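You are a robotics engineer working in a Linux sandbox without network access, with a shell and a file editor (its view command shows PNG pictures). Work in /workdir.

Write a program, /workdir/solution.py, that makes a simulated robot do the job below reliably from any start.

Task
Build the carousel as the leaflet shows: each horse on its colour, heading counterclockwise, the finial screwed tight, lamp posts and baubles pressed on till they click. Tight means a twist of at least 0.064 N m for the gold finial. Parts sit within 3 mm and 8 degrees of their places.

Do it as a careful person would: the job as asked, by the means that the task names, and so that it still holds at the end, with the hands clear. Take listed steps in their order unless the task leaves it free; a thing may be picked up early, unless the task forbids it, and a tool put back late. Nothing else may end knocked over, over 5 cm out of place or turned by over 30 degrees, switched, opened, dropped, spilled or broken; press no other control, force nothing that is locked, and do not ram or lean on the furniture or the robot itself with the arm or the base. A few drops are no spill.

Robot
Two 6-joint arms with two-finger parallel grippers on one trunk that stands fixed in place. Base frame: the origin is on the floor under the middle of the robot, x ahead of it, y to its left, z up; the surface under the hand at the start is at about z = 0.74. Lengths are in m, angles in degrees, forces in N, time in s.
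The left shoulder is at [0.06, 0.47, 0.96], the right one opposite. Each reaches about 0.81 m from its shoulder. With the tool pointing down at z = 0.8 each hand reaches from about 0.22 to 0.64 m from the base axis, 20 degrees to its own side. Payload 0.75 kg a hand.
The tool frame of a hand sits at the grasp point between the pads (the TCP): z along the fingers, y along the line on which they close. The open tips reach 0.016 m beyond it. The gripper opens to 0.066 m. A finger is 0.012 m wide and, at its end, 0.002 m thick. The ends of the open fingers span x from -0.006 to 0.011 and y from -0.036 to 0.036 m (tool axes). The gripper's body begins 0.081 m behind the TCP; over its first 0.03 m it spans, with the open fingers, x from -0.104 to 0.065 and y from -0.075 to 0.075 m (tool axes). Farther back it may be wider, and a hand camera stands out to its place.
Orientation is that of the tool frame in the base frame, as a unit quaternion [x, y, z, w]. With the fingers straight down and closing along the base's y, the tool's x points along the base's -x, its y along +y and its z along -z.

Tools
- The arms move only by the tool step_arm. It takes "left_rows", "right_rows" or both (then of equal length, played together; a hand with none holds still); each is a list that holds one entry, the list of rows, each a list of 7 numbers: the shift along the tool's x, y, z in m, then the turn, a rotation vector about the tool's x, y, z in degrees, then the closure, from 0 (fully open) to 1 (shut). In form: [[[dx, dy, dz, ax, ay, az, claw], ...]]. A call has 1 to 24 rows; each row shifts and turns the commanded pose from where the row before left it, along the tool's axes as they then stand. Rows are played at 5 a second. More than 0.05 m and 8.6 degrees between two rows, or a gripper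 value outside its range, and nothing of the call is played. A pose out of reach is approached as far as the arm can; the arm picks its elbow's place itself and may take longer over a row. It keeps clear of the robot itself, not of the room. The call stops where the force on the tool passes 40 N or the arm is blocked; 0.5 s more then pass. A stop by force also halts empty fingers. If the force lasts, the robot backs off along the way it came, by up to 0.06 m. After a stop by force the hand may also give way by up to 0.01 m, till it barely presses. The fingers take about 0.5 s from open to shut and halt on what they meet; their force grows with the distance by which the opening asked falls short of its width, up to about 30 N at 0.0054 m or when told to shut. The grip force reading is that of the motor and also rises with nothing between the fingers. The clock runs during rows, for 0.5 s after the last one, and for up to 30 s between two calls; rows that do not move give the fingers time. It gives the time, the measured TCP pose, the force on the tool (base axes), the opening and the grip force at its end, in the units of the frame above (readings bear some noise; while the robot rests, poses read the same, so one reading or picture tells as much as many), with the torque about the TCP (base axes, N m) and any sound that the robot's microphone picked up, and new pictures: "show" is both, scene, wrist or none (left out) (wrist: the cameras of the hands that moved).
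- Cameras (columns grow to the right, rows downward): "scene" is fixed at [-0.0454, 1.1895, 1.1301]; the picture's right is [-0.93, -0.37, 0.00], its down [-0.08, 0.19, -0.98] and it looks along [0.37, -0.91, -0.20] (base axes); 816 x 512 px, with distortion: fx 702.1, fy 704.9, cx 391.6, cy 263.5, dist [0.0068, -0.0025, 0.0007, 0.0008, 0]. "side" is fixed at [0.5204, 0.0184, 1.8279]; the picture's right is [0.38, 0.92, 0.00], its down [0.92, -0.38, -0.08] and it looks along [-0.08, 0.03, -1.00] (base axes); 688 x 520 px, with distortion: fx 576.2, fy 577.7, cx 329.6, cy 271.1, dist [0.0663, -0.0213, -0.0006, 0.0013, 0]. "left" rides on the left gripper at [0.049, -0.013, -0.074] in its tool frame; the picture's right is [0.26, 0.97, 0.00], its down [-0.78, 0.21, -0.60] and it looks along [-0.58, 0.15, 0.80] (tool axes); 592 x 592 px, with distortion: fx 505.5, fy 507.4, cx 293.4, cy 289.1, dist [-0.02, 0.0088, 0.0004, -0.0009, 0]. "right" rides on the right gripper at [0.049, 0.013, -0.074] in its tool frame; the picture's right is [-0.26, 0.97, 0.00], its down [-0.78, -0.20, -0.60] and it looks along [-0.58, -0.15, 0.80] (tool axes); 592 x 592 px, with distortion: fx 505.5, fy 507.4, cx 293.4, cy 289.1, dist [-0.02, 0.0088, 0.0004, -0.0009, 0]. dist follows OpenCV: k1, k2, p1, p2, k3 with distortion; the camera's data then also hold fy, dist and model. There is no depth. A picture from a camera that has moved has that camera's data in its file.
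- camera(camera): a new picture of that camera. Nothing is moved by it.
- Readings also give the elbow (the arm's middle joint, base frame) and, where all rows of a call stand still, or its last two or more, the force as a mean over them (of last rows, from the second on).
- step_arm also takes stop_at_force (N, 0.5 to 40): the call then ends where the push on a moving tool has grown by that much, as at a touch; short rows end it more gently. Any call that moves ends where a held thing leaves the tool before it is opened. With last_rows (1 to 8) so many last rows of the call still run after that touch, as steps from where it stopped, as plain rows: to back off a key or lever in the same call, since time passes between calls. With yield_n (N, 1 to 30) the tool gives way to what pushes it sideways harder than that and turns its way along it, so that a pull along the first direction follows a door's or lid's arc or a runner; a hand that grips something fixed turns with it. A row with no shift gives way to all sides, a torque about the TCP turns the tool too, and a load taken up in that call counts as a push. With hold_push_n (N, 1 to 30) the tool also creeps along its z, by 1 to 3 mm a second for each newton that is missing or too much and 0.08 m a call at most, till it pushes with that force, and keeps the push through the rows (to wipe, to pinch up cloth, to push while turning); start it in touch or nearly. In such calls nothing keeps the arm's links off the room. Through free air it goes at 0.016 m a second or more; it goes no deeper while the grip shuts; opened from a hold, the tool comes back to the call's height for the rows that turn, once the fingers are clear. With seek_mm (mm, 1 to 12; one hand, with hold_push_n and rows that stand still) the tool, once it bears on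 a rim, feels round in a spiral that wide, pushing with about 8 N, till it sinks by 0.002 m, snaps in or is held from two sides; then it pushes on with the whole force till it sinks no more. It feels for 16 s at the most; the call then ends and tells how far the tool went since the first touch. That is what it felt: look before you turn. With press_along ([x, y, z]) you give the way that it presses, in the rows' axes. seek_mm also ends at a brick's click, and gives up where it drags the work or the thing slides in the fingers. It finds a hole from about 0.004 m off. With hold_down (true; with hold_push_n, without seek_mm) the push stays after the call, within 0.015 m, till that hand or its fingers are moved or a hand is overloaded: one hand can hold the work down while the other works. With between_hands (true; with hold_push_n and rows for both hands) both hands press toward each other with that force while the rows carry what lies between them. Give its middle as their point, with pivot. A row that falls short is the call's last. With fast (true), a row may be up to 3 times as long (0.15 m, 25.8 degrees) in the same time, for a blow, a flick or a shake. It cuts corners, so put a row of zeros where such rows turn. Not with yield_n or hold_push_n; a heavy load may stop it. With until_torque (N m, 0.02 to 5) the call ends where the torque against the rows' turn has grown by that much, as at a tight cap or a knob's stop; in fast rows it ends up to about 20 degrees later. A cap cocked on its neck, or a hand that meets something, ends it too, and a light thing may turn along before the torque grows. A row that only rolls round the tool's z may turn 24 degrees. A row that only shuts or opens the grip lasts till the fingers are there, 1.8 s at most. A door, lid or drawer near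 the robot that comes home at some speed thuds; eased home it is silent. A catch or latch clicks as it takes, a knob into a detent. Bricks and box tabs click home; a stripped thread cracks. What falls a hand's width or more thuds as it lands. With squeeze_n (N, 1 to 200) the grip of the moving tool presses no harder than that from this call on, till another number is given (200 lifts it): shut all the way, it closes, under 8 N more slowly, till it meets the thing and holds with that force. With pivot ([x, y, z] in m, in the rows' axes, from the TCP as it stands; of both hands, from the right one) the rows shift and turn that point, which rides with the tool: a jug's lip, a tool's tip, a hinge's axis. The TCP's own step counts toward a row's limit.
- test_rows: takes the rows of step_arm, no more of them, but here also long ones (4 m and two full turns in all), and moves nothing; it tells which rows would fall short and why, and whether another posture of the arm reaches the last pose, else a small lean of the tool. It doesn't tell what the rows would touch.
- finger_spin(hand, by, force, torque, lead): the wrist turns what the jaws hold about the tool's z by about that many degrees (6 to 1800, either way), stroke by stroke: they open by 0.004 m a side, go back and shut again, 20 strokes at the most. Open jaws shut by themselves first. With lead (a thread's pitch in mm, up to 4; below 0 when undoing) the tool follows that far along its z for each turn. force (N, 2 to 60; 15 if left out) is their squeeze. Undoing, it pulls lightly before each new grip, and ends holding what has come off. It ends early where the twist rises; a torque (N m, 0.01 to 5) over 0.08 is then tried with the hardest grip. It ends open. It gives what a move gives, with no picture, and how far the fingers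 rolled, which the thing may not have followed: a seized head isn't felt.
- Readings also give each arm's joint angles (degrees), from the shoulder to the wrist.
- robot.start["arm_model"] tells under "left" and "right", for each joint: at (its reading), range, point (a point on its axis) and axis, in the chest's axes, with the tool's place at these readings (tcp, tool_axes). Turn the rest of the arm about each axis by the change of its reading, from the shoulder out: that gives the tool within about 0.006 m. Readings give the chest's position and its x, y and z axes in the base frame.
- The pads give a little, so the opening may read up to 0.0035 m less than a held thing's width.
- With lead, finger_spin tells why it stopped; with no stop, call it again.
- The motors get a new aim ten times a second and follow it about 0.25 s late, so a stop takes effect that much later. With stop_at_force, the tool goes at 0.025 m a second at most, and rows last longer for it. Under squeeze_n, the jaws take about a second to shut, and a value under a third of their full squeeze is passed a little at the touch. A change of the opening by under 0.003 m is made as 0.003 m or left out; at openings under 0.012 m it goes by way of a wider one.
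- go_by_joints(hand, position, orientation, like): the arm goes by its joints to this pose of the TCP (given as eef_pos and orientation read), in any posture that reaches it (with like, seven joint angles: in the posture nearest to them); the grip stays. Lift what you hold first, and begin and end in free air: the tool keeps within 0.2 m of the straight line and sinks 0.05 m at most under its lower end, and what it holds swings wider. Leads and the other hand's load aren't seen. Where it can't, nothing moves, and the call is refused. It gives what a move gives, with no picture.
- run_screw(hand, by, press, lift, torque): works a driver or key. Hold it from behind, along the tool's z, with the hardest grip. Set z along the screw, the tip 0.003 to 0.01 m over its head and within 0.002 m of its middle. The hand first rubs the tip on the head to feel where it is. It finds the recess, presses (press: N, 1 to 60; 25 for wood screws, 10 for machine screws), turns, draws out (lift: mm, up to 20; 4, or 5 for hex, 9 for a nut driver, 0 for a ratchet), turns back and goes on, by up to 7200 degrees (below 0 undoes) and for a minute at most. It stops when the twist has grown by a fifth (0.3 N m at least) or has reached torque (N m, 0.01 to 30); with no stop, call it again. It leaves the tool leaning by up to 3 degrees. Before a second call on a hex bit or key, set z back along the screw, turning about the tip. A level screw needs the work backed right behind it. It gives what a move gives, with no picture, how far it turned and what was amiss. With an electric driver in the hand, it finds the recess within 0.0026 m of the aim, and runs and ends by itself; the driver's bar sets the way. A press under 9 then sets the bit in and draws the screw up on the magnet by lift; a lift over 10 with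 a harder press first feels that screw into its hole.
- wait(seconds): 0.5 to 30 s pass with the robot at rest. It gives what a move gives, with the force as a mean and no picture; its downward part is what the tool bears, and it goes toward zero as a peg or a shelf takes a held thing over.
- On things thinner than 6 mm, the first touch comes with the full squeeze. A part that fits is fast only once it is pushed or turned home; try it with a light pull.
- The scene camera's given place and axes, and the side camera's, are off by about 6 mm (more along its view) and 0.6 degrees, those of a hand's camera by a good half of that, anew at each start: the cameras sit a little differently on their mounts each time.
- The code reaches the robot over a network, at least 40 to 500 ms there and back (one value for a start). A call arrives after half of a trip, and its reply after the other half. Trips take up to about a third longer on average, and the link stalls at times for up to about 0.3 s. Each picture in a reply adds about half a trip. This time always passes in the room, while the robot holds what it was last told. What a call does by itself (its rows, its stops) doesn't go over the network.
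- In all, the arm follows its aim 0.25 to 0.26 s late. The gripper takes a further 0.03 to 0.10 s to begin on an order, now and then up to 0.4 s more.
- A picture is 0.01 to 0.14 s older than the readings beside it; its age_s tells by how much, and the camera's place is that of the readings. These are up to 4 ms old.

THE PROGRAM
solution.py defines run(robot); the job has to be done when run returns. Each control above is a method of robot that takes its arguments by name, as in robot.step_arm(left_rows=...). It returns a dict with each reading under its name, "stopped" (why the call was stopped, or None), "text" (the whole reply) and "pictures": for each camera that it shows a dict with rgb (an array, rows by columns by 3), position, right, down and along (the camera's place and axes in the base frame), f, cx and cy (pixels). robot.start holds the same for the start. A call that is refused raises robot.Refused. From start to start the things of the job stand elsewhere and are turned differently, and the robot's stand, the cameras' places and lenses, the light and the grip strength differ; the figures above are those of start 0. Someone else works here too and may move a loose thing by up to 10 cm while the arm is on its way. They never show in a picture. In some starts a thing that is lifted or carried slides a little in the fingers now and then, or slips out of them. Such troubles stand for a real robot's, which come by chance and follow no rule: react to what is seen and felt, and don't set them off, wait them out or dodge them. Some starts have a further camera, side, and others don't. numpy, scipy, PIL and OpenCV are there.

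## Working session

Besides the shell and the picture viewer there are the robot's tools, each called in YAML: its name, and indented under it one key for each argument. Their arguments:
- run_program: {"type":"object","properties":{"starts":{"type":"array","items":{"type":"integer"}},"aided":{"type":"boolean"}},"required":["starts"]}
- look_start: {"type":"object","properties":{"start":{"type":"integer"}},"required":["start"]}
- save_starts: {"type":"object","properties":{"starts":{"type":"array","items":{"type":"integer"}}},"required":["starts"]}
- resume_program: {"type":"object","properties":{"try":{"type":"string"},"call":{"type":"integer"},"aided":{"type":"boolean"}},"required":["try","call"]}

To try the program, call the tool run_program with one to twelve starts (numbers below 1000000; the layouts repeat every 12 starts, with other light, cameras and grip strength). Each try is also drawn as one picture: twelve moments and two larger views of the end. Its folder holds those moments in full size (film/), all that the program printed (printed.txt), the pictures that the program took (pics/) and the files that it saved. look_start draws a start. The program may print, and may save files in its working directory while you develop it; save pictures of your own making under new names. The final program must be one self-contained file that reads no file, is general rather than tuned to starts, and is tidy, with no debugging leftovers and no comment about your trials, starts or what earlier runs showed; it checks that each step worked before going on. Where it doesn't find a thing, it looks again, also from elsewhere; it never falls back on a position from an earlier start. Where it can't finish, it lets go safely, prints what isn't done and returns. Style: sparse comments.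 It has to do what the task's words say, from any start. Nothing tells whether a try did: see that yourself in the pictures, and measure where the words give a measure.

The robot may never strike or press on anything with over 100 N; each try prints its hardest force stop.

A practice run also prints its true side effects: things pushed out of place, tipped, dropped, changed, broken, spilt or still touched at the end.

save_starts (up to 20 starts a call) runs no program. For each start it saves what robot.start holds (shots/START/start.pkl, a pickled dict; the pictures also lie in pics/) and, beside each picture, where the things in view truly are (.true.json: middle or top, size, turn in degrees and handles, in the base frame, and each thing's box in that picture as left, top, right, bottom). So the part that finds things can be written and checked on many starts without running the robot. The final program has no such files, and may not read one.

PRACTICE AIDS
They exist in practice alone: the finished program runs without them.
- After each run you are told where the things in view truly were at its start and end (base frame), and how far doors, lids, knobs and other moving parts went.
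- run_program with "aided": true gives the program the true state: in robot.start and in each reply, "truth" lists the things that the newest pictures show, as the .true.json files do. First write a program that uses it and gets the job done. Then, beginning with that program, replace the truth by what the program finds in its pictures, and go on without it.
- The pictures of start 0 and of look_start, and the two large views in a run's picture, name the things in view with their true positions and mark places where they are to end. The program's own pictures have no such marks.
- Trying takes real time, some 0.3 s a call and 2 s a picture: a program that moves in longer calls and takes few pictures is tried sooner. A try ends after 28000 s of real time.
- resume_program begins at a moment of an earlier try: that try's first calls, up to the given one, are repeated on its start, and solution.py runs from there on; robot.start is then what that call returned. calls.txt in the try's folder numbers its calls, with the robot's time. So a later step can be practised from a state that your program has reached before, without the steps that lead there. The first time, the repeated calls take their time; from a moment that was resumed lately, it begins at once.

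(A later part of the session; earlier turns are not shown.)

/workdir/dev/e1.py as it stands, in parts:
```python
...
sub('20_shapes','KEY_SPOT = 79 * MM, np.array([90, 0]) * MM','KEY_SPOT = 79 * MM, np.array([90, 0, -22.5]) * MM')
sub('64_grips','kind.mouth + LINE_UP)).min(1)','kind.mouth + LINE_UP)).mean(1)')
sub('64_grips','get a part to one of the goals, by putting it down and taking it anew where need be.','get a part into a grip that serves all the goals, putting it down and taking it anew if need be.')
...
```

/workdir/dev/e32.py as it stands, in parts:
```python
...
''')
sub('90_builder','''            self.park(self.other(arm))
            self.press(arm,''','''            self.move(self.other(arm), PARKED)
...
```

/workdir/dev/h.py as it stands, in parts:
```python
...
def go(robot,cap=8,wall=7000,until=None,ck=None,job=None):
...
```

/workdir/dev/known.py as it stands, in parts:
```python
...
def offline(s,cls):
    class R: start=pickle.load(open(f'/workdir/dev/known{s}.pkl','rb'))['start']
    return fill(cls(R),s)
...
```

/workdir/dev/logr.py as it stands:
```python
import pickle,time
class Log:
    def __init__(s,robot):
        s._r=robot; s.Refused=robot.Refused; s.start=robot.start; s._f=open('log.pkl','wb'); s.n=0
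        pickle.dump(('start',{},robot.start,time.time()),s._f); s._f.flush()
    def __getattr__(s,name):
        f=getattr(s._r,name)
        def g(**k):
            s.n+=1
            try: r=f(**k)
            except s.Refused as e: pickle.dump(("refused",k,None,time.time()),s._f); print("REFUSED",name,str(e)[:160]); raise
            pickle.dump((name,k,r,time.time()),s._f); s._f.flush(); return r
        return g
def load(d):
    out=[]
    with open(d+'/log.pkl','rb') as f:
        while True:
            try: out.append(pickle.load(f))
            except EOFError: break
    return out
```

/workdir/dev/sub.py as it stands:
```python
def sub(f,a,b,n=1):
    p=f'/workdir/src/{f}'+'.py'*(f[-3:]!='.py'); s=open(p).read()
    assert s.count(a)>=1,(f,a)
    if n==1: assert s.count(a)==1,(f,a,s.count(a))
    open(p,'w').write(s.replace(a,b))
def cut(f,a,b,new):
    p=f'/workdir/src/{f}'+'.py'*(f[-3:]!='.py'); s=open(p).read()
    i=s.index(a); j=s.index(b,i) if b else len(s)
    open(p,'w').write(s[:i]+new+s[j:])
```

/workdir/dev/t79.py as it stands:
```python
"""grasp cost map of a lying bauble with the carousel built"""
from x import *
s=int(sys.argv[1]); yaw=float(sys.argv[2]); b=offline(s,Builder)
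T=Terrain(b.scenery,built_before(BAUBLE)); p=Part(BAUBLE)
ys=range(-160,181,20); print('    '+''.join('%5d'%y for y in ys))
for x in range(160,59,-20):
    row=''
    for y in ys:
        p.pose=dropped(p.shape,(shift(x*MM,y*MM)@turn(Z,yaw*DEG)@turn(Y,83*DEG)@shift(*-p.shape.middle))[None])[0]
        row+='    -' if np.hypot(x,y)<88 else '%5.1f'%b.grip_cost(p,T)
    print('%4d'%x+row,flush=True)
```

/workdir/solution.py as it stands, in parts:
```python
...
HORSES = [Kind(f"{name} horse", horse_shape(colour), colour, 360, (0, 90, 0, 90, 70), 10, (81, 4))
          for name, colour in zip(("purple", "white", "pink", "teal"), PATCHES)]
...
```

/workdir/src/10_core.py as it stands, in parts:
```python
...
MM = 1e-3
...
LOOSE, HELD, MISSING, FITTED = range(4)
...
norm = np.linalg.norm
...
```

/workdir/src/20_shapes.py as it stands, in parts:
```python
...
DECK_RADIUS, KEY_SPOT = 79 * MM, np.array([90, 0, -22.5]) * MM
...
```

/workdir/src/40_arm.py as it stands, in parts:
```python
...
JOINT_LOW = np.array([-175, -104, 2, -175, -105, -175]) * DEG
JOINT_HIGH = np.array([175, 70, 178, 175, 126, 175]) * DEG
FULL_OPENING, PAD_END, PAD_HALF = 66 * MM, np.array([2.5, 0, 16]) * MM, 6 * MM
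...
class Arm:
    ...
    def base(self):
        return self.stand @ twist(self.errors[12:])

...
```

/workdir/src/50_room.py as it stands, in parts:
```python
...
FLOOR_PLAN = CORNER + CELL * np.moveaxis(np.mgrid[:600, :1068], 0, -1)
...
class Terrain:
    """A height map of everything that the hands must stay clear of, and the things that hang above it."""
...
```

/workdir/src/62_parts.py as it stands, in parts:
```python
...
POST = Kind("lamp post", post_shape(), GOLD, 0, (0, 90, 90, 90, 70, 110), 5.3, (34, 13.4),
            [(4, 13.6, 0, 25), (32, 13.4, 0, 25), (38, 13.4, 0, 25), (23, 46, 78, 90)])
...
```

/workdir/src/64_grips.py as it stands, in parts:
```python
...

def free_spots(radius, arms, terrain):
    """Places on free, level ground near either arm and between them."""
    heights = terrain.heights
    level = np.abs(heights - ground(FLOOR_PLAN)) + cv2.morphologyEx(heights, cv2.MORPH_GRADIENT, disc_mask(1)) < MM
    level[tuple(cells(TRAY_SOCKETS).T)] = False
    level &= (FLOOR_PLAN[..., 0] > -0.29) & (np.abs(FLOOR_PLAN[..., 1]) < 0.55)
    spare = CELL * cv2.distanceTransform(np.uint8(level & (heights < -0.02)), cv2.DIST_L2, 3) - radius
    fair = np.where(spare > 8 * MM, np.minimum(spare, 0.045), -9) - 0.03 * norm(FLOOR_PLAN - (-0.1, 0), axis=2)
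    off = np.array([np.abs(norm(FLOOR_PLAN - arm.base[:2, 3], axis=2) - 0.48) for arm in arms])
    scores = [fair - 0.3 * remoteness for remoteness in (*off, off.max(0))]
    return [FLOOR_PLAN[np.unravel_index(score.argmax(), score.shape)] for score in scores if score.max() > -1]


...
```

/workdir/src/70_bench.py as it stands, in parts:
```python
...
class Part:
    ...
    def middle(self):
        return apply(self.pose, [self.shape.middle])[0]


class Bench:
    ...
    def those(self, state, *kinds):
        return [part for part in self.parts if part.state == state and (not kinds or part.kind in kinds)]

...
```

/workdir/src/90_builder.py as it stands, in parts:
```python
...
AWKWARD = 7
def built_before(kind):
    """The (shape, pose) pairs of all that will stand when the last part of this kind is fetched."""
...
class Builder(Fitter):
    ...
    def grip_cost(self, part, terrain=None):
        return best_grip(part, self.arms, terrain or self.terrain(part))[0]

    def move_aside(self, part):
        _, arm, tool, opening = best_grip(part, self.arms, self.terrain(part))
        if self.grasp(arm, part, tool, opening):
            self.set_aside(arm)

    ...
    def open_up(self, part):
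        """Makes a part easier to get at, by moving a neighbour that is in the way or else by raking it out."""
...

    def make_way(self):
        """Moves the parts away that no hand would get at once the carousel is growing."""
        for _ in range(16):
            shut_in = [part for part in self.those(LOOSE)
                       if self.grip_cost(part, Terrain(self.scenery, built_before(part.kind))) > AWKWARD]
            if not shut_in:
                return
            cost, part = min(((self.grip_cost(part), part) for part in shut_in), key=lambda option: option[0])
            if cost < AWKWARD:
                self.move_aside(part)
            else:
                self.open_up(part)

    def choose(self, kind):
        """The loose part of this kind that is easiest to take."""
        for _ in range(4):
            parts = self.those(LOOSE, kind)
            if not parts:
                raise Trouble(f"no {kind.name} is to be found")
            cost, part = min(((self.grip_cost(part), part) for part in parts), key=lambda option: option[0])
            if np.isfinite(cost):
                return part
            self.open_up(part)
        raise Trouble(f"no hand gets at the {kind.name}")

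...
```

```bash
cd /workdir/dev; python3 - <<'EOF'
import pickle
s=pickle.load(open('/workdir/shots/0/start.pkl','rb')); print(s['arm_model']['left']['range'])
EOF
cat > e33.py <<'EOF'
from sub import *
sub('40_arm','np.array([175, 70, 178,','np.array([175, 73, 178,')
sub('64_grips','''def free_spots(''','''def remote(points, arms):
    """Whether these points lie near the end of the arms' reach or near the nook behind the deck."""
    reach = np.min([norm(points[..., :2] - arm.base[:2, 3], axis=-1) for arm in arms], 0)
    return (reach > 0.61) | (norm(points[..., :2] - KEY_SPOT[:2], axis=-1) < 0.17)


def free_spots(''')
sub('64_grips','''(np.abs(FLOOR_PLAN[..., 1]) < 0.55)
''','''(np.abs(FLOOR_PLAN[..., 1]) < 0.55) & ~remote(FLOOR_PLAN + (0.02, 0), arms)
''')
cut('90_builder','    def make_way(','    def choose(','''    def make_way(self):
        """Brings those parts into the open that would be hard to get at once the carousel is growing."""
        for _ in range(24):
            shut_in = [part for part in self.those(LOOSE) if part.kind is not POST and remote(part.middle, self.arms)
                       or self.grip_cost(part, Terrain(self.scenery, built_before(part.kind))) > AWKWARD]
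            if not shut_in:
                return
            cost, part = min(((self.grip_cost(part), part) for part in shut_in), key=lambda option: option[0])
            if cost < AWKWARD:
                self.move_aside(part)
            else:
                self.open_up(part)

''')
EOF
python3 e33.py; python3 - <<'EOF'
from x import *
for s in range(12):
    b=offline(s,Builder); print(s,[(p.kind.name,*np.round(p.middle[:2]/MM).astype(int).tolist()) for p in b.parts if p.kind is not POST and remote(p.middle,b.arms)])
EOF
(timeout 550 python3 t79.py 4 50 > /tmp/d1.txt & timeout 550 python3 dry.py 10 5 > /tmp/d2.txt; wait); cat /tmp/d1.txt /tmp/d2.txt
```

```text
[[-175.0, 175.0], [-104.0, 70.0], [0.0, 0.0], [2.0, 178.0], [-175.0, 175.0], [-105.0, 126.0], [-175.0, 175.0]]
0 [('bauble', 104, -27), ('bauble', 140, 13), ('purple horse', 5, -140)]
1 [('bauble', 104, 272), ('bauble', 113, 19), ('bauble', 76, 190), ('purple horse', 5, -140)]
2 [('bauble', 124, 211), ('bauble', 102, 139)]
3 [('bauble', 101, 284), ('bauble', 68, 214), ('bauble', 65, -101)]
4 [('bauble', 157, 232), ('bauble', 112, 95), ('purple horse', 5, -140)]
5 [('bauble', 101, 233), ('bauble', 106, 13), ('bauble', 145, 133)]
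6 [('bauble', 137, 105), ('bauble', 98, -149)]
7 [('bauble', 112, -144)]
8 [('bauble', 134, 241), ('bauble', 137, 75), ('bauble', 50, -110)]
9 [('bauble', 117, 27), ('bauble', 60, -125)]
10 [('bauble', 87, 252), ('bauble', 152, 244), ('bauble', 148, -112), ('purple horse', 5, -140)]
11 [('bauble', 87, 251), ('bauble', 114, 37), ('bauble', 116, -40)]
     -160 -140 -120 -100  -80  -60  -40  -20    0   20   40   60   80  100  120  140  160  180
 160  0.7  2.5  3.3  5.2  inf  inf  inf  inf  inf  inf  inf  inf  inf  inf  5.0  3.2  2.7  2.4
 140  2.1  2.6  3.6  4.5  inf  inf  inf  inf  inf  inf  inf  inf  inf  inf  3.6  2.6  2.3  1.9
 120  0.4  0.4  0.3  0.9  2.5  inf  inf  inf  inf  inf  inf  inf  3.4  2.3  1.9  1.8  1.8  1.7
 100  0.0  0.7  0.7  1.4  1.7  3.7  inf  inf  inf  inf  inf  4.2  2.3  2.0  1.8  1.7  1.7  1.6
  80  0.0  0.0  1.1  1.7  1.5  4.6  inf    -    -    -  5.8  4.4  1.9  1.8  1.8  1.7  1.3  1.1
  60  0.0  0.0  1.4  2.0  2.7    -    -    -    -    -    -    -  2.4  1.8  1.7  1.3  1.0  0.8
10 done 16 cpu 75 sim 1200 calls 695 ba:l20 _ puho:r0 v ba:r29 v ba:l35 v lapo:r28 _ RAKE(109,49) piho:r46 ->(98,53) ->(103,64) ->(82,73) v piho:r53 ->(91,93) ->(96,104) v piho:r54 ->(65,118) v lapo:r50 =40 lapo:r27 =61 lapo:r36 =54 lapo:l36 =53 puho:r24 =24 whho:r24 =25 teho:r14 =14 piho:r0 =0 loco:r15 =14 upco:r15 =14 ca:r40 =39 fi:l32 =53 stroke150 ba:l0 v ba:r15 =14 ba:r33 =33 ba:l36 =47 ba:l10 =74 
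5 done 16 cpu 79 sim 1160 calls 670 ba:l20 _ ba:l35 _ lapo:r35 _ RAKE(137,-84) piho:r54 ->(137,-118) ->(137,-152) v RAKE(105,13) teho:l61 ->(105,47) v ba:l50 v lapo:r35 =53 lapo:r14 _ lapo:r14 =74 lapo:r43 =47 lapo:r35 _ lapo:r14 =74 puho:l33 v puho:r40 =40 whho:r39 =39 teho:l40 =39 piho:r24 =25 loco:r40 =40 upco:r42 =46 ca:l39 =39 fi:l46 =62 stroke82 ba:l10 =74 ba:l24 =25 ba:l28 =53 ba:l29 =53 
```

```bash
cd /workdir/dev; cat > e34.py <<'EOF'
from sub import *
sub('64_grips','remote(FLOOR_PLAN + (0.02, 0), arms)','remote(FLOOR_PLAN, arms)')
sub('90_builder','''            shut_in = [part for part in self.those(LOOSE) if part.kind is not POST and remote(part.middle, self.arms)
''','''            shut_in = [part for part in self.those(LOOSE)
                       if part.kind not in (POST, *HORSES) and remote(part.middle, self.arms)
''')
EOF
python3 e34.py; cat > /workdir/dev/stub_full.py <<'EOF'
import sys
sys.path.insert(0,'/workdir/dev')
from h import *
def run(robot): go(robot,cap=12,wall=12000)
EOF
cp ../solution.py ../solution_030.py; cp stub_full.py ../solution.py; timeout 500 python3 dry.py 11 | cut -c1-500; free -m | head -2; rm -f ../runs/02[0-9]*/log.pkl
```

```text
11 done 16 cpu 63 sim 1075 calls 626 ba:l20 _ ba:r28 _ RAKE(113,37) piho:r46 ->(113,3) v ba:r29 ? ->(-163,69) lapo:r15 _ lapo:r49 =40 lapo:r0 =89 lapo:r0 _ lapo:r49 =40 lapo:r27 =62 puho:r25 =24 whho:r24 =24 teho:r14 =14 piho:r0 =0 loco:r14 =14 upco:r43 =47 ca:r40 =39 fi:l54 =53 stroke150 ba:r8 =74 ba:r10 =74 ba:r49 =33 ba:l10 _ ba:r42 =39 
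               total        used        free      shared  buff/cache   available
Mem:            3984         346        3451          13         418        3637
```

run_program:
  starts: [108,109,110,111,112,113,114,115,116,117,118,119]
  aided: true

```text
start 108: the program ran to its end; ended at 2166 s after 1203 calls; force stops 0; side effects: none; picture: runs/031_start108/film.png
truly, at the start (base frame, m): pink horse middle [0.371, -0.019, 0.784], turned 127.0 degrees; teal horse middle [0.383, 0.048, 0.784], turned -172.0 degrees; purple horse middle [0.53, -0.045, 0.789], turned -90.0 degrees; white horse middle [0.31, -0.138, 0.784], turned 173.0 degrees; lower column middle [0.474, -0.33, 0.765], turned -93.0 degrees; upper column middle [0.53, -0.195, 0.797], turned -90.0 degrees; striped canopy middle [0.39, 0.314, 0.772], turned -11.0 degrees; lamp post middle [0.653, -0.068, 0.753], turned -6.0 degrees; lamp post middle [0.578, -0.094, 0.759], turned -20.0 degrees; lamp post middle [0.605, 0.199, 0.759], turned -74.0 degrees; lamp post middle [0.578, -0.155, 0.759], turned 57.0 degrees; gold finial middle [0.404, 0.19, 0.752], turned 78.0 degrees; purple bauble middle [0.572, 0.396, 0.76], turned 142.0 degrees; purple bauble middle [0.627, 0.343, 0.763], turned -90.0 degrees; purple bauble middle [0.629, 0.073, 0.76], turned -143.0 degrees; purple bauble middle [0.666, 0.113, 0.748], turned -91.0 degrees
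truly, at the end (base frame, m): pink horse middle [0.349, -0.055, 0.746], turned 13.0 degrees; teal horse middle [0.33, 0.082, 0.784], turned 25.0 degrees; purple horse middle [0.574, 0.105, 0.824], turned 90.0 degrees; white horse middle [0.299, 0.021, 0.761], turned -18.0 degrees; lower column middle [0.474, -0.33, 0.765], turned -93.0 degrees; upper column middle [0.53, -0.195, 0.797], turned -90.0 degrees; striped canopy middle [0.39, 0.314, 0.772], turned -11.0 degrees; lamp post middle [0.479, 0.053, 0.813], turned 70.0 degrees; lamp post middle [0.572, 0.148, 0.813], turned -42.0 degrees; lamp post middle [0.478, 0.147, 0.813], turned 12.0 degrees; lamp post middle [0.573, 0.054, 0.813], turned -153.0 degrees; gold finial middle [0.404, 0.19, 0.752], turned 78.0 degrees; purple bauble middle [0.572, 0.396, 0.76], turned 142.0 degrees; purple bauble middle [0.627, 0.343, 0.763], turned -90.0 degrees; purple bauble middle [0.532, 0.491, 0.748], turned 162.0 degrees; purple bauble middle [0.532, 0.336, 0.76], turned -84.0 degrees
done 5 t2166 END the white horse slipped out of the hand

start 109: the program ran to its end; ended at 2056 s after 1218 calls; force stops 0; side effects: none; picture: runs/031_start109/film.png
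truly, at the start (base frame, m): pink horse middle [0.318, -0.239, 0.784], turned -108.0 degrees; teal horse middle [0.355, -0.107, 0.784], turned 8.0 degrees; purple horse middle [0.53, -0.245, 0.789], turned -90.0 degrees; white horse middle [0.325, -0.159, 0.784], turned -109.0 degrees; lower column middle [0.462, -0.452, 0.765], turned -54.0 degrees; upper column middle [0.355, -0.412, 0.757], turned -67.0 degrees; striped canopy middle [0.427, 0.092, 0.775], turned 3.0 degrees; lamp post middle [0.629, -0.318, 0.759], turned -18.0 degrees; lamp post middle [0.676, -0.306, 0.747], turned 38.0 degrees; lamp post middle [0.642, -0.192, 0.759], turned 58.0 degrees; lamp post middle [0.606, -0.402, 0.759], turned -65.0 degrees; gold finial middle [0.498, 0.212, 0.764], turned -125.0 degrees; purple bauble middle [0.565, 0.167, 0.76], turned 21.0 degrees; purple bauble middle [0.629, 0.172, 0.76], turned 72.0 degrees; purple bauble middle [0.638, -0.081, 0.76], turned -20.0 degrees; purple bauble middle [0.602, 0.09, 0.76], turned -58.0 degrees
truly, at the end (base frame, m): pink horse middle [0.477, -0.104, 0.824], turned -90.0 degrees; teal horse middle [0.53, -0.147, 0.824], turned 1.0 degrees; purple horse middle [0.574, -0.095, 0.824], turned 90.0 degrees; white horse middle [0.522, -0.052, 0.824], turned 180.0 degrees; lower column middle [0.526, -0.1, 0.805], turned 89.0 degrees; upper column middle [0.526, -0.1, 0.872], turned 88.0 degrees; striped canopy middle [0.526, -0.099, 0.893], turned -91.0 degrees; lamp post middle [0.573, -0.053, 0.813], turned 171.0 degrees; lamp post middle [0.479, -0.146, 0.813], turned 151.0 degrees; lamp post middle [0.479, -0.052, 0.813], turned 72.0 degrees; lamp post middle [0.573, -0.147, 0.813], turned 165.0 degrees; gold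 finial middle [0.526, -0.1, 0.933], turned 50.0 degrees; purple bauble middle [0.58, -0.1, 0.902], turned -43.0 degrees; purple bauble middle [0.527, -0.045, 0.902], turned 105.0 degrees; purple bauble middle [0.472, -0.099, 0.902], turned 9.0 degrees; purple bauble middle [0.525, -0.153, 0.902], turned -21.0 degrees
done 16 t2056 ok

start 110: the program ran to its end; ended at 2138 s after 1126 calls; force stops 0; side effects: none; picture: runs/031_start110/film.png
truly, at the start (base frame, m): pink horse middle [0.345, -0.15, 0.784], turned 109.0 degrees; teal horse middle [0.322, -0.049, 0.784], turned -11.0 degrees; purple horse middle [0.358, 0.06, 0.784], turned 22.0 degrees; white horse middle [0.38, 0.003, 0.784], turned -103.0 degrees; lower column middle [0.37, -0.184, 0.757], turned 96.0 degrees; upper column middle [0.53, -0.195, 0.797], turned -90.0 degrees; striped canopy middle [0.51, 0.28, 0.775], turned -90.0 degrees; lamp post middle [0.644, 0.205, 0.759], turned -1.0 degrees; lamp post middle [0.62, -0.033, 0.759], turned -63.0 degrees; lamp post middle [0.558, -0.124, 0.759], turned 64.0 degrees; lamp post middle [0.655, -0.138, 0.753], turned -15.0 degrees; gold finial middle [0.389, 0.24, 0.752], turned -166.0 degrees; purple bauble middle [0.6, 0.386, 0.76], turned -147.0 degrees; purple bauble middle [0.627, 0.343, 0.763], turned -90.0 degrees; purple bauble middle [0.649, 0.311, 0.76], turned -89.0 degrees; purple bauble middle [0.627, 0.239, 0.763], turned -90.0 degrees
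truly, at the end (base frame, m): pink horse middle [0.477, 0.096, 0.824], turned -90.0 degrees; teal horse middle [0.53, 0.052, 0.824], turned 0.0 degrees; purple horse middle [0.573, 0.104, 0.824], turned 90.0 degrees; white horse middle [0.521, 0.148, 0.824], turned 180.0 degrees; lower column middle [0.525, 0.1, 0.805], turned 180.0 degrees; upper column middle [0.526, 0.099, 0.872], turned 0.0 degrees; striped canopy middle [0.526, 0.1, 0.893], turned -3.0 degrees; lamp post middle [0.478, 0.147, 0.813], turned -161.0 degrees; lamp post middle [0.572, 0.053, 0.813], turned -132.0 degrees; lamp post middle [0.572, 0.147, 0.813], turned 158.0 degrees; lamp post middle [0.478, 0.053, 0.813], turned 173.0 degrees; gold finial middle [0.526, 0.099, 0.933], turned -8.0 degrees; purple bauble middle [0.472, 0.103, 0.902], turned 75.0 degrees; purple bauble middle [0.58, 0.097, 0.902], turned -123.0 degrees; purple bauble middle [0.528, 0.154, 0.902], turned 85.0 degrees; purple bauble middle [0.523, 0.046, 0.902], turned 16.0 degrees
done 16 t2138 ok

start 111: the program ran to its end; ended at 3123 s after 1579 calls; force stops 0; side effects: none; picture: runs/031_start111/film.png
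truly, at the start (base frame, m): pink horse middle [0.465, -0.33, 0.789], turned -90.0 degrees; teal horse middle [0.367, -0.179, 0.784], turned -165.0 degrees; purple horse middle [0.357, -0.128, 0.784], turned -171.0 degrees; white horse middle [0.53, -0.33, 0.789], turned -90.0 degrees; lower column middle [0.448, -0.455, 0.765], turned 107.0 degrees; upper column middle [0.329, -0.313, 0.792], turned -138.0 degrees; striped canopy middle [0.468, 0.081, 0.775], turned 105.0 degrees; lamp post middle [0.664, -0.267, 0.747], turned -12.0 degrees; lamp post middle [0.636, -0.108, 0.759], turned 29.0 degrees; lamp post middle [0.642, -0.144, 0.757], turned 25.0 degrees; lamp post middle [0.653, -0.39, 0.755], turned -14.0 degrees; gold finial middle [0.536, 0.221, 0.764], turned -2.0 degrees; purple bauble middle [0.569, 0.195, 0.76], turned -167.0 degrees; purple bauble middle [0.627, 0.184, 0.76], turned -134.0 degrees; purple bauble middle [0.593, 0.114, 0.76], turned -75.0 degrees; purple bauble middle [0.59, -0.201, 0.76], turned -106.0 degrees
truly, at the end (base frame, m): pink horse middle [0.478, -0.104, 0.824], turned -90.0 degrees; teal horse middle [0.53, -0.149, 0.824], turned -2.0 degrees; purple horse middle [0.574, -0.097, 0.824], turned 90.0 degrees; white horse middle [0.521, -0.053, 0.824], turned -180.0 degrees; lower column middle [0.526, -0.101, 0.805], turned -91.0 degrees; upper column middle [0.525, -0.101, 0.872], turned 89.0 degrees; striped canopy middle [0.525, -0.101, 0.893], turned -2.0 degrees; lamp post middle [0.479, -0.147, 0.813], turned -174.0 degrees; lamp post middle [0.479, -0.053, 0.813], turned -10.0 degrees; lamp post middle [0.573, -0.054, 0.813], turned 118.0 degrees; lamp post middle [0.573, -0.148, 0.813], turned -88.0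 degrees; gold finial middle [0.525, -0.101, 0.933], turned 3.0 degrees; purple bauble middle [0.523, -0.155, 0.902], turned 134.0 degrees; purple bauble middle [0.527, -0.047, 0.902], turned 158.0 degrees; purple bauble middle [0.471, -0.098, 0.902], turned 126.0 degrees; purple bauble middle [0.579, -0.103, 0.902], turned -106.0 degrees
done 16 t3123 ok

start 112: the program ran to its end; ended at 2105 s after 1148 calls; force stops 0; side effects: none; picture: runs/031_start112/film.png
truly, at the start (base frame, m): pink horse middle [0.403, -0.268, 0.784], turned 68.0 degrees; teal horse middle [0.465, -0.145, 0.789], turned -90.0 degrees; purple horse middle [0.53, -0.145, 0.789], turned -90.0 degrees; white horse middle [0.53, -0.23, 0.789], turned -90.0 degrees; lower column middle [0.329, -0.373, 0.765], turned -146.0 degrees; upper column middle [0.341, -0.063, 0.792], turned 151.0 degrees; striped canopy middle [0.51, 0.18, 0.775], turned -90.0 degrees; lamp post middle [0.656, -0.185, 0.753], turned -60.0 degrees; lamp post middle [0.625, -0.068, 0.759], turned -22.0 degrees; lamp post middle [0.64, -0.222, 0.759], turned -74.0 degrees; lamp post middle [0.615, -0.302, 0.759], turned -3.0 degrees; gold finial middle [0.475, 0.308, 0.764], turned -32.0 degrees; purple bauble middle [0.611, 0.281, 0.76], turned 17.0 degrees; purple bauble middle [0.564, 0.297, 0.76], turned 66.0 degrees; purple bauble middle [0.682, 0.232, 0.748], turned 82.0 degrees; purple bauble middle [0.637, 0.094, 0.76], turned -37.0 degrees
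truly, at the end (base frame, m): pink horse middle [0.478, -0.004, 0.824], turned -90.0 degrees; teal horse middle [0.53, -0.047, 0.824], turned -1.0 degrees; purple horse middle [0.574, 0.005, 0.824], turned 90.0 degrees; white horse middle [0.521, 0.049, 0.824], turned 180.0 degrees; lower column middle [0.526, 0.001, 0.805], turned -2.0 degrees; upper column middle [0.526, 0.001, 0.872], turned 177.0 degrees; striped canopy middle [0.525, 0.001, 0.893], turned -3.0 degrees; lamp post middle [0.478, -0.046, 0.813], turned -164.0 degrees; lamp post middle [0.479, 0.048, 0.813], turned 168.0 degrees; lamp post middle [0.572, -0.046, 0.813], turned -125.0 degrees; lamp post middle [0.573, 0.048, 0.813], turned 80.0 degrees; gold finial middle [0.526, 0.001, 0.933], turned 43.0 degrees; purple bauble middle [0.471, 0.003, 0.902], turned 87.0 degrees; purple bauble middle [0.528, 0.055, 0.902], turned 90.0 degrees; purple bauble middle [0.523, -0.053, 0.902], turned -96.0 degrees; purple bauble middle [0.579, -0.002, 0.902], turned 89.0 degrees
done 16 t2105 ok

start 113: the program ran to its end; ended at 2239 s after 1267 calls; force stops 0; side effects: none; picture: runs/031_start113/film.png
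truly, at the start (base frame, m): pink horse middle [0.465, -0.23, 0.789], turned -90.0 degrees; teal horse middle [0.357, 0.0, 0.784], turned 0.0 degrees; purple horse middle [0.402, -0.081, 0.784], turned -87.0 degrees; white horse middle [0.53, -0.23, 0.789], turned -90.0 degrees; lower column middle [0.414, -0.408, 0.765], turned 160.0 degrees; upper column middle [0.342, -0.184, 0.757], turned 81.0 degrees; striped canopy middle [0.422, 0.226, 0.775], turned 16.0 degrees; lamp post middle [0.566, -0.174, 0.759], turned 9.0 degrees; lamp post middle [0.662, -0.084, 0.747], turned 0.0 degrees; lamp post middle [0.667, -0.178, 0.747], turned -28.0 degrees; lamp post middle [0.59, -0.267, 0.759], turned -14.0 degrees; gold finial middle [0.511, 0.344, 0.749], turned -162.0 degrees; purple bauble middle [0.601, 0.297, 0.76], turned 120.0 degrees; purple bauble middle [0.626, 0.233, 0.76], turned -10.0 degrees; purple bauble middle [0.631, 0.013, 0.76], turned -102.0 degrees; purple bauble middle [0.671, 0.133, 0.748], turned 112.0 degrees
truly, at the end (base frame, m): pink horse middle [0.478, -0.004, 0.824], turned -90.0 degrees; teal horse middle [0.53, -0.047, 0.824], turned 0.0 degrees; purple horse middle [0.574, 0.005, 0.824], turned 90.0 degrees; white horse middle [0.521, 0.049, 0.824], turned 180.0 degrees; lower column middle [0.526, 0.001, 0.805], turned -90.0 degrees; upper column middle [0.527, 0.001, 0.872], turned -90.0 degrees; striped canopy middle [0.526, 0.001, 0.893], turned 90.0 degrees; lamp post middle [0.479, 0.047, 0.813], turned -179.0 degrees; lamp post middle [0.479, -0.047, 0.813], turned 113.0 degrees; lamp post middle [0.573, -0.046, 0.813], turned -132.0 degrees; lamp post middle [0.573, 0.048, 0.813], turned -165.0 degrees; gold finial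 middle [0.527, 0.001, 0.933], turned -9.0 degrees; purple bauble middle [0.526, -0.053, 0.902], turned 150.0 degrees; purple bauble middle [0.58, 0.001, 0.902], turned 89.0 degrees; purple bauble middle [0.472, 0.001, 0.902], turned 37.0 degrees; purple bauble middle [0.526, 0.055, 0.902], turned 135.0 degrees
done 16 t2238 ok

start 114: the program ran to its end; ended at 2287 s after 1109 calls; force stops 0; side effects: none; picture: runs/031_start114/film.png
truly, at the start (base frame, m): pink horse middle [0.357, -0.256, 0.784], turned -129.0 degrees; teal horse middle [0.353, -0.022, 0.784], turned 3.0 degrees; purple horse middle [0.405, -0.149, 0.784], turned -46.0 degrees; white horse middle [0.343, -0.086, 0.784], turned -165.0 degrees; lower column middle [0.451, -0.403, 0.765], turned 129.0 degrees; upper column middle [0.53, -0.295, 0.797], turned -90.0 degrees; striped canopy middle [0.396, 0.218, 0.772], turned -94.0 degrees; lamp post middle [0.644, 0.066, 0.759], turned -47.0 degrees; lamp post middle [0.592, -0.216, 0.759], turned -76.0 degrees; lamp post middle [0.559, -0.217, 0.759], turned -43.0 degrees; lamp post middle [0.635, -0.3, 0.759], turned -29.0 degrees; gold finial middle [0.509, 0.359, 0.752], turned -173.0 degrees; purple bauble middle [0.627, 0.295, 0.763], turned -90.0 degrees; purple bauble middle [0.591, 0.278, 0.76], turned -4.0 degrees; purple bauble middle [0.662, 0.105, 0.748], turned 35.0 degrees; purple bauble middle [0.623, -0.149, 0.76], turned 114.0 degrees
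truly, at the end (base frame, m): pink horse middle [0.478, -0.004, 0.824], turned -91.0 degrees; teal horse middle [0.53, -0.048, 0.824], turned 0.0 degrees; purple horse middle [0.574, 0.004, 0.824], turned 90.0 degrees; white horse middle [0.522, 0.048, 0.824], turned 179.0 degrees; lower column middle [0.526, 0.0, 0.805], turned 180.0 degrees; upper column middle [0.525, -0.001, 0.872], turned 0.0 degrees; striped canopy middle [0.525, -0.001, 0.893], turned 3.0 degrees; lamp post middle [0.573, 0.047, 0.813], turned 163.0 degrees; lamp post middle [0.479, 0.047, 0.813], turned -170.0 degrees; lamp post middle [0.573, -0.047, 0.813], turned -128.0 degrees; lamp post middle [0.479, -0.047, 0.813], turned 158.0 degrees; gold finial middle [0.525, -0.001, 0.933], turned -8.0 degrees; purple bauble middle [0.471, -0.003, 0.902], turned 164.0 degrees; purple bauble middle [0.579, 0.002, 0.902], turned 93.0 degrees; purple bauble middle [0.523, 0.053, 0.902], turned -28.0 degrees; purple bauble middle [0.528, -0.055, 0.902], turned -8.0 degrees
done 16 t2287 ok

start 115: the program ran to its end; ended at 1524 s after 959 calls; force stops 0; side effects: none; picture: runs/031_start115/film.png
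truly, at the start (base frame, m): pink horse middle [0.411, -0.026, 0.784], turned 45.0 degrees; teal horse middle [0.412, 0.04, 0.784], turned 43.0 degrees; purple horse middle [0.406, -0.172, 0.784], turned -7.0 degrees; white horse middle [0.403, -0.133, 0.784], turned -170.0 degrees; lower column middle [0.47, -0.279, 0.765], turned 88.0 degrees; upper column middle [0.53, -0.195, 0.797], turned -90.0 degrees; striped canopy middle [0.447, 0.307, 0.775], turned 107.0 degrees; lamp post middle [0.601, -0.048, 0.759], turned -144.0 degrees; lamp post middle [0.565, -0.089, 0.759], turned -65.0 degrees; lamp post middle [0.622, -0.085, 0.759], turned -26.0 degrees; lamp post middle [0.634, -0.186, 0.759], turned 68.0 degrees; gold finial middle [0.552, 0.473, 0.749], turned 177.0 degrees; purple bauble middle [0.598, 0.362, 0.76], turned -37.0 degrees; purple bauble middle [0.583, 0.398, 0.76], turned -165.0 degrees; purple bauble middle [0.637, -0.044, 0.76], turned 77.0 degrees; purple bauble middle [0.571, 0.288, 0.76], turned -107.0 degrees
truly, at the end (base frame, m): pink horse middle [0.477, 0.095, 0.824], turned -90.0 degrees; teal horse middle [0.529, 0.052, 0.824], turned -1.0 degrees; purple horse middle [0.573, 0.104, 0.824], turned 90.0 degrees; white horse middle [0.521, 0.148, 0.824], turned 180.0 degrees; lower column middle [0.525, 0.1, 0.805], turned -90.0 degrees; upper column middle [0.526, 0.1, 0.872], turned 0.0 degrees; striped canopy middle [0.526, 0.1, 0.893], turned -90.0 degrees; lamp post middle [0.478, 0.053, 0.813], turned -170.0 degrees; lamp post middle [0.572, 0.147, 0.813], turned 75.0 degrees; lamp post middle [0.572, 0.053, 0.813], turned -118.0 degrees; lamp post middle [0.478, 0.147, 0.813], turned -136.0 degrees; gold finial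 middle [0.526, 0.1, 0.933], turned -109.0 degrees; purple bauble middle [0.526, 0.046, 0.902], turned 179.0 degrees; purple bauble middle [0.525, 0.154, 0.902], turned 70.0 degrees; purple bauble middle [0.58, 0.101, 0.902], turned 113.0 degrees; purple bauble middle [0.472, 0.1, 0.902], turned 172.0 degrees
done 16 t1524 ok

start 116: the program ran to its end; ended at 1945 s after 1193 calls; force stops 0; side effects: none; picture: runs/031_start116/film.png
truly, at the start (base frame, m): pink horse middle [0.333, -0.226, 0.784], turned 164.0 degrees; teal horse middle [0.346, -0.063, 0.784], turned -31.0 degrees; purple horse middle [0.292, -0.125, 0.784], turned 37.0 degrees; white horse middle [0.53, -0.23, 0.789], turned -90.0 degrees; lower column middle [0.401, -0.328, 0.765], turned 119.0 degrees; upper column middle [0.53, -0.295, 0.797], turned -90.0 degrees; striped canopy middle [0.51, 0.18, 0.775], turned -90.0 degrees; lamp post middle [0.557, -0.162, 0.759], turned 9.0 degrees; lamp post middle [0.663, -0.085, 0.753], turned 29.0 degrees; lamp post middle [0.635, -0.199, 0.759], turned 4.0 degrees; lamp post middle [0.573, -0.277, 0.759], turned 59.0 degrees; gold finial middle [0.51, 0.295, 0.769], turned -90.0 degrees; purple bauble middle [0.593, 0.289, 0.76], turned 138.0 degrees; purple bauble middle [0.659, 0.24, 0.751], turned 18.0 degrees; purple bauble middle [0.662, 0.075, 0.748], turned 81.0 degrees; purple bauble middle [0.575, -0.11, 0.76], turned 162.0 degrees
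truly, at the end (base frame, m): pink horse middle [0.478, -0.004, 0.824], turned -90.0 degrees; teal horse middle [0.53, -0.048, 0.824], turned -1.0 degrees; purple horse middle [0.574, 0.005, 0.824], turned 90.0 degrees; white horse middle [0.521, 0.048, 0.824], turned 180.0 degrees; lower column middle [0.526, 0.0, 0.805], turned -90.0 degrees; upper column middle [0.526, 0.001, 0.872], turned -1.0 degrees; striped canopy middle [0.526, 0.0, 0.893], turned 3.0 degrees; lamp post middle [0.573, 0.047, 0.813], turned 117.0 degrees; lamp post middle [0.479, 0.047, 0.813], turned -102.0 degrees; lamp post middle [0.479, -0.047, 0.813], turned 178.0 degrees; lamp post middle [0.573, -0.047, 0.813], turned -142.0 degrees; gold finial middle [0.526, 0.001, 0.933], turned -104.0 degrees; purple bauble middle [0.523, 0.054, 0.902], turned 69.0 degrees; purple bauble middle [0.58, 0.003, 0.902], turned 123.0 degrees; purple bauble middle [0.528, -0.054, 0.902], turned 120.0 degrees; purple bauble middle [0.472, -0.002, 0.902], turned 83.0 degrees
done 16 t1945 ok

start 117: the program ran to its end; ended at 1837 s after 1163 calls; force stops 0; side effects: none; picture: runs/031_start117/film.png
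truly, at the start (base frame, m): pink horse middle [0.386, -0.015, 0.784], turned 70.0 degrees; teal horse middle [0.465, -0.145, 0.789], turned -90.0 degrees; purple horse middle [0.342, -0.16, 0.784], turned 114.0 degrees; white horse middle [0.53, -0.23, 0.789], turned -90.0 degrees; lower column middle [0.431, -0.381, 0.757], turned -5.0 degrees; upper column middle [0.53, -0.295, 0.797], turned -90.0 degrees; striped canopy middle [0.406, 0.203, 0.773], turned 93.0 degrees; lamp post middle [0.577, 0.113, 0.759], turned 35.0 degrees; lamp post middle [0.555, -0.183, 0.759], turned 83.0 degrees; lamp post middle [0.651, -0.153, 0.755], turned 6.0 degrees; lamp post middle [0.558, -0.255, 0.759], turned -55.0 degrees; gold finial middle [0.41, 0.088, 0.749], turned 105.0 degrees; purple bauble middle [0.584, 0.232, 0.76], turned -172.0 degrees; purple bauble middle [0.634, 0.276, 0.76], turned -100.0 degrees; purple bauble middle [0.642, 0.027, 0.76], turned -60.0 degrees; purple bauble middle [0.585, -0.125, 0.76], turned 156.0 degrees
truly, at the end (base frame, m): pink horse middle [0.478, -0.005, 0.824], turned -90.0 degrees; teal horse middle [0.53, -0.048, 0.824], turned 0.0 degrees; purple horse middle [0.574, 0.004, 0.824], turned 90.0 degrees; white horse middle [0.522, 0.048, 0.824], turned 180.0 degrees; lower column middle [0.526, -0.001, 0.805], turned -179.0 degrees; upper column middle [0.525, -0.001, 0.872], turned 1.0 degrees; striped canopy middle [0.525, -0.001, 0.893], turned 3.0 degrees; lamp post middle [0.573, 0.047, 0.813], turned 86.0 degrees; lamp post middle [0.479, 0.047, 0.813], turned 9.0 degrees; lamp post middle [0.573, -0.047, 0.813], turned -118.0 degrees; lamp post middle [0.479, -0.047, 0.813], turned 106.0 degrees; gold finial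 middle [0.525, -0.001, 0.933], turned 102.0 degrees; purple bauble middle [0.529, -0.055, 0.902], turned -90.0 degrees; purple bauble middle [0.579, 0.002, 0.902], turned 133.0 degrees; purple bauble middle [0.472, -0.004, 0.902], turned 92.0 degrees; purple bauble middle [0.522, 0.053, 0.902], turned -177.0 degrees
done 16 t1837 ok

start 118: the program ran to its end; ended at 1856 s after 1146 calls; force stops 0; side effects: none; picture: runs/031_start118/film.png
truly, at the start (base frame, m): pink horse middle [0.465, -0.33, 0.789], turned -90.0 degrees; teal horse middle [0.353, -0.358, 0.784], turned -132.0 degrees; purple horse middle [0.53, -0.245, 0.789], turned -90.0 degrees; white horse middle [0.409, -0.142, 0.784], turned -89.0 degrees; lower column middle [0.335, -0.426, 0.765], turned 145.0 degrees; upper column middle [0.33, -0.144, 0.792], turned -158.0 degrees; striped canopy middle [0.51, 0.08, 0.775], turned -90.0 degrees; lamp post middle [0.645, -0.139, 0.759], turned -38.0 degrees; lamp post middle [0.635, -0.051, 0.759], turned 67.0 degrees; lamp post middle [0.597, -0.205, 0.759], turned -11.0 degrees; lamp post middle [0.625, -0.373, 0.759], turned -20.0 degrees; gold finial middle [0.462, 0.202, 0.764], turned 78.0 degrees; purple bauble middle [0.598, 0.19, 0.76], turned -122.0 degrees; purple bauble middle [0.612, 0.152, 0.76], turned -23.0 degrees; purple bauble middle [0.677, 0.144, 0.748], turned -25.0 degrees; purple bauble middle [0.674, -0.213, 0.748], turned 178.0 degrees
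truly, at the end (base frame, m): pink horse middle [0.477, -0.104, 0.824], turned -90.0 degrees; teal horse middle [0.529, -0.148, 0.824], turned 0.0 degrees; purple horse middle [0.573, -0.096, 0.824], turned 90.0 degrees; white horse middle [0.521, -0.052, 0.824], turned 180.0 degrees; lower column middle [0.525, -0.1, 0.805], turned -1.0 degrees; upper column middle [0.525, -0.1, 0.872], turned -93.0 degrees; striped canopy middle [0.525, -0.1, 0.893], turned -94.0 degrees; lamp post middle [0.572, -0.053, 0.813], turned -177.0 degrees; lamp post middle [0.478, -0.147, 0.813], turned -56.0 degrees; lamp post middle [0.478, -0.053, 0.813], turned 144.0 degrees; lamp post middle [0.572, -0.147, 0.813], turned 139.0 degrees; gold finial middle [0.525, -0.1, 0.933], turned 35.0 degrees; purple bauble middle [0.529, -0.046, 0.902], turned 103.0 degrees; purple bauble middle [0.579, -0.104, 0.902], turned 94.0 degrees; purple bauble middle [0.471, -0.096, 0.902], turned -77.0 degrees; purple bauble middle [0.521, -0.154, 0.902], turned -6.0 degrees
done 16 t1856 ok

start 119: the program ran to its end; ended at 1907 s after 1092 calls; force stops 0; side effects: none; picture: runs/031_start119/film.png
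truly, at the start (base frame, m): pink horse middle [0.465, -0.33, 0.789], turned -90.0 degrees; teal horse middle [0.405, -0.218, 0.784], turned -37.0 degrees; purple horse middle [0.365, -0.373, 0.784], turned -63.0 degrees; white horse middle [0.53, -0.33, 0.789], turned -90.0 degrees; lower column middle [0.472, -0.478, 0.765], turned -68.0 degrees; upper column middle [0.338, -0.098, 0.757], turned -109.0 degrees; striped canopy middle [0.51, 0.08, 0.775], turned -90.0 degrees; lamp post middle [0.571, -0.21, 0.759], turned -52.0 degrees; lamp post middle [0.569, -0.243, 0.759], turned 79.0 degrees; lamp post middle [0.612, -0.221, 0.759], turned 12.0 degrees; lamp post middle [0.608, -0.394, 0.759], turned -60.0 degrees; gold finial middle [0.547, 0.258, 0.757], turned 91.0 degrees; purple bauble middle [0.606, 0.209, 0.76], turned -130.0 degrees; purple bauble middle [0.612, 0.151, 0.76], turned -35.0 degrees; purple bauble middle [0.639, -0.063, 0.76], turned -92.0 degrees; purple bauble middle [0.641, -0.14, 0.76], turned 56.0 degrees
truly, at the end (base frame, m): pink horse middle [0.48, -0.103, 0.824], turned -88.0 degrees; teal horse middle [0.532, -0.151, 0.824], turned 0.0 degrees; purple horse middle [0.576, -0.094, 0.824], turned 90.0 degrees; white horse middle [0.523, -0.051, 0.824], turned 180.0 degrees; lower column middle [0.528, -0.099, 0.805], turned 88.0 degrees; upper column middle [0.528, -0.099, 0.872], turned 87.0 degrees; striped canopy middle [0.527, -0.099, 0.893], turned 178.0 degrees; lamp post middle [0.575, -0.146, 0.813], turned -53.0 degrees; lamp post middle [0.575, -0.052, 0.813], turned 160.0 degrees; lamp post middle [0.481, -0.052, 0.813], turned -150.0 degrees; lamp post middle [0.481, -0.146, 0.813], turned -76.0 degrees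; gold finial middle [0.528, -0.099, 0.933], turned -34.0 degrees; purple bauble middle [0.529, -0.045, 0.902], turned 79.0 degrees; purple bauble middle [0.525, -0.153, 0.902], turned -137.0 degrees; purple bauble middle [0.473, -0.097, 0.902], turned 134.0 degrees; purple bauble middle [0.581, -0.101, 0.902], turned -112.0 degrees
done 16 t1907 ok
```

```bash
cd /workdir; ls; wc -l src/*.py; ls runs 2>/dev/null | tail -20; cat dev/ev.sh
```

```text
__pycache__
build.py
dev
mont.py
pics
runs
shots
solution.py
solution_030.py
src
src_bak10
src_bak11
src_bak5
src_bak7
src_bak8
src_bak9
start0
v
   111 src/10_core.py
   184 src/20_shapes.py
   253 src/30_vision.py
   295 src/40_arm.py
   186 src/50_room.py
    40 src/60_deck.py
   229 src/62_parts.py
   183 src/64_grips.py
   102 src/66_raking.py
   244 src/70_bench.py
   161 src/80_hands.py
   235 src/85_fitting.py
   202 src/90_builder.py
  2425 total
028_start51
029_start41
029_start48
029_start50
029_start52
029_start55
030_start100
030_start101
031_start108
031_start109
031_start110
031_start111
031_start112
031_start113
031_start114
031_start115
031_start116
031_start117
031_start118
031_start119
#!/bin/bash
# usage: ev.sh run [from] [to] [grep -v]
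awk -v a=${2:-0} -v b=${3:-99999} '$1>=a && $1<=b' /workdir/runs/$1/ev.txt | sed 's/\[ */[/g; s/^ *//; s/  */ /g' | grep -v "zzzz${4:+\|$4}" | cut -c1-${W:-170}
```

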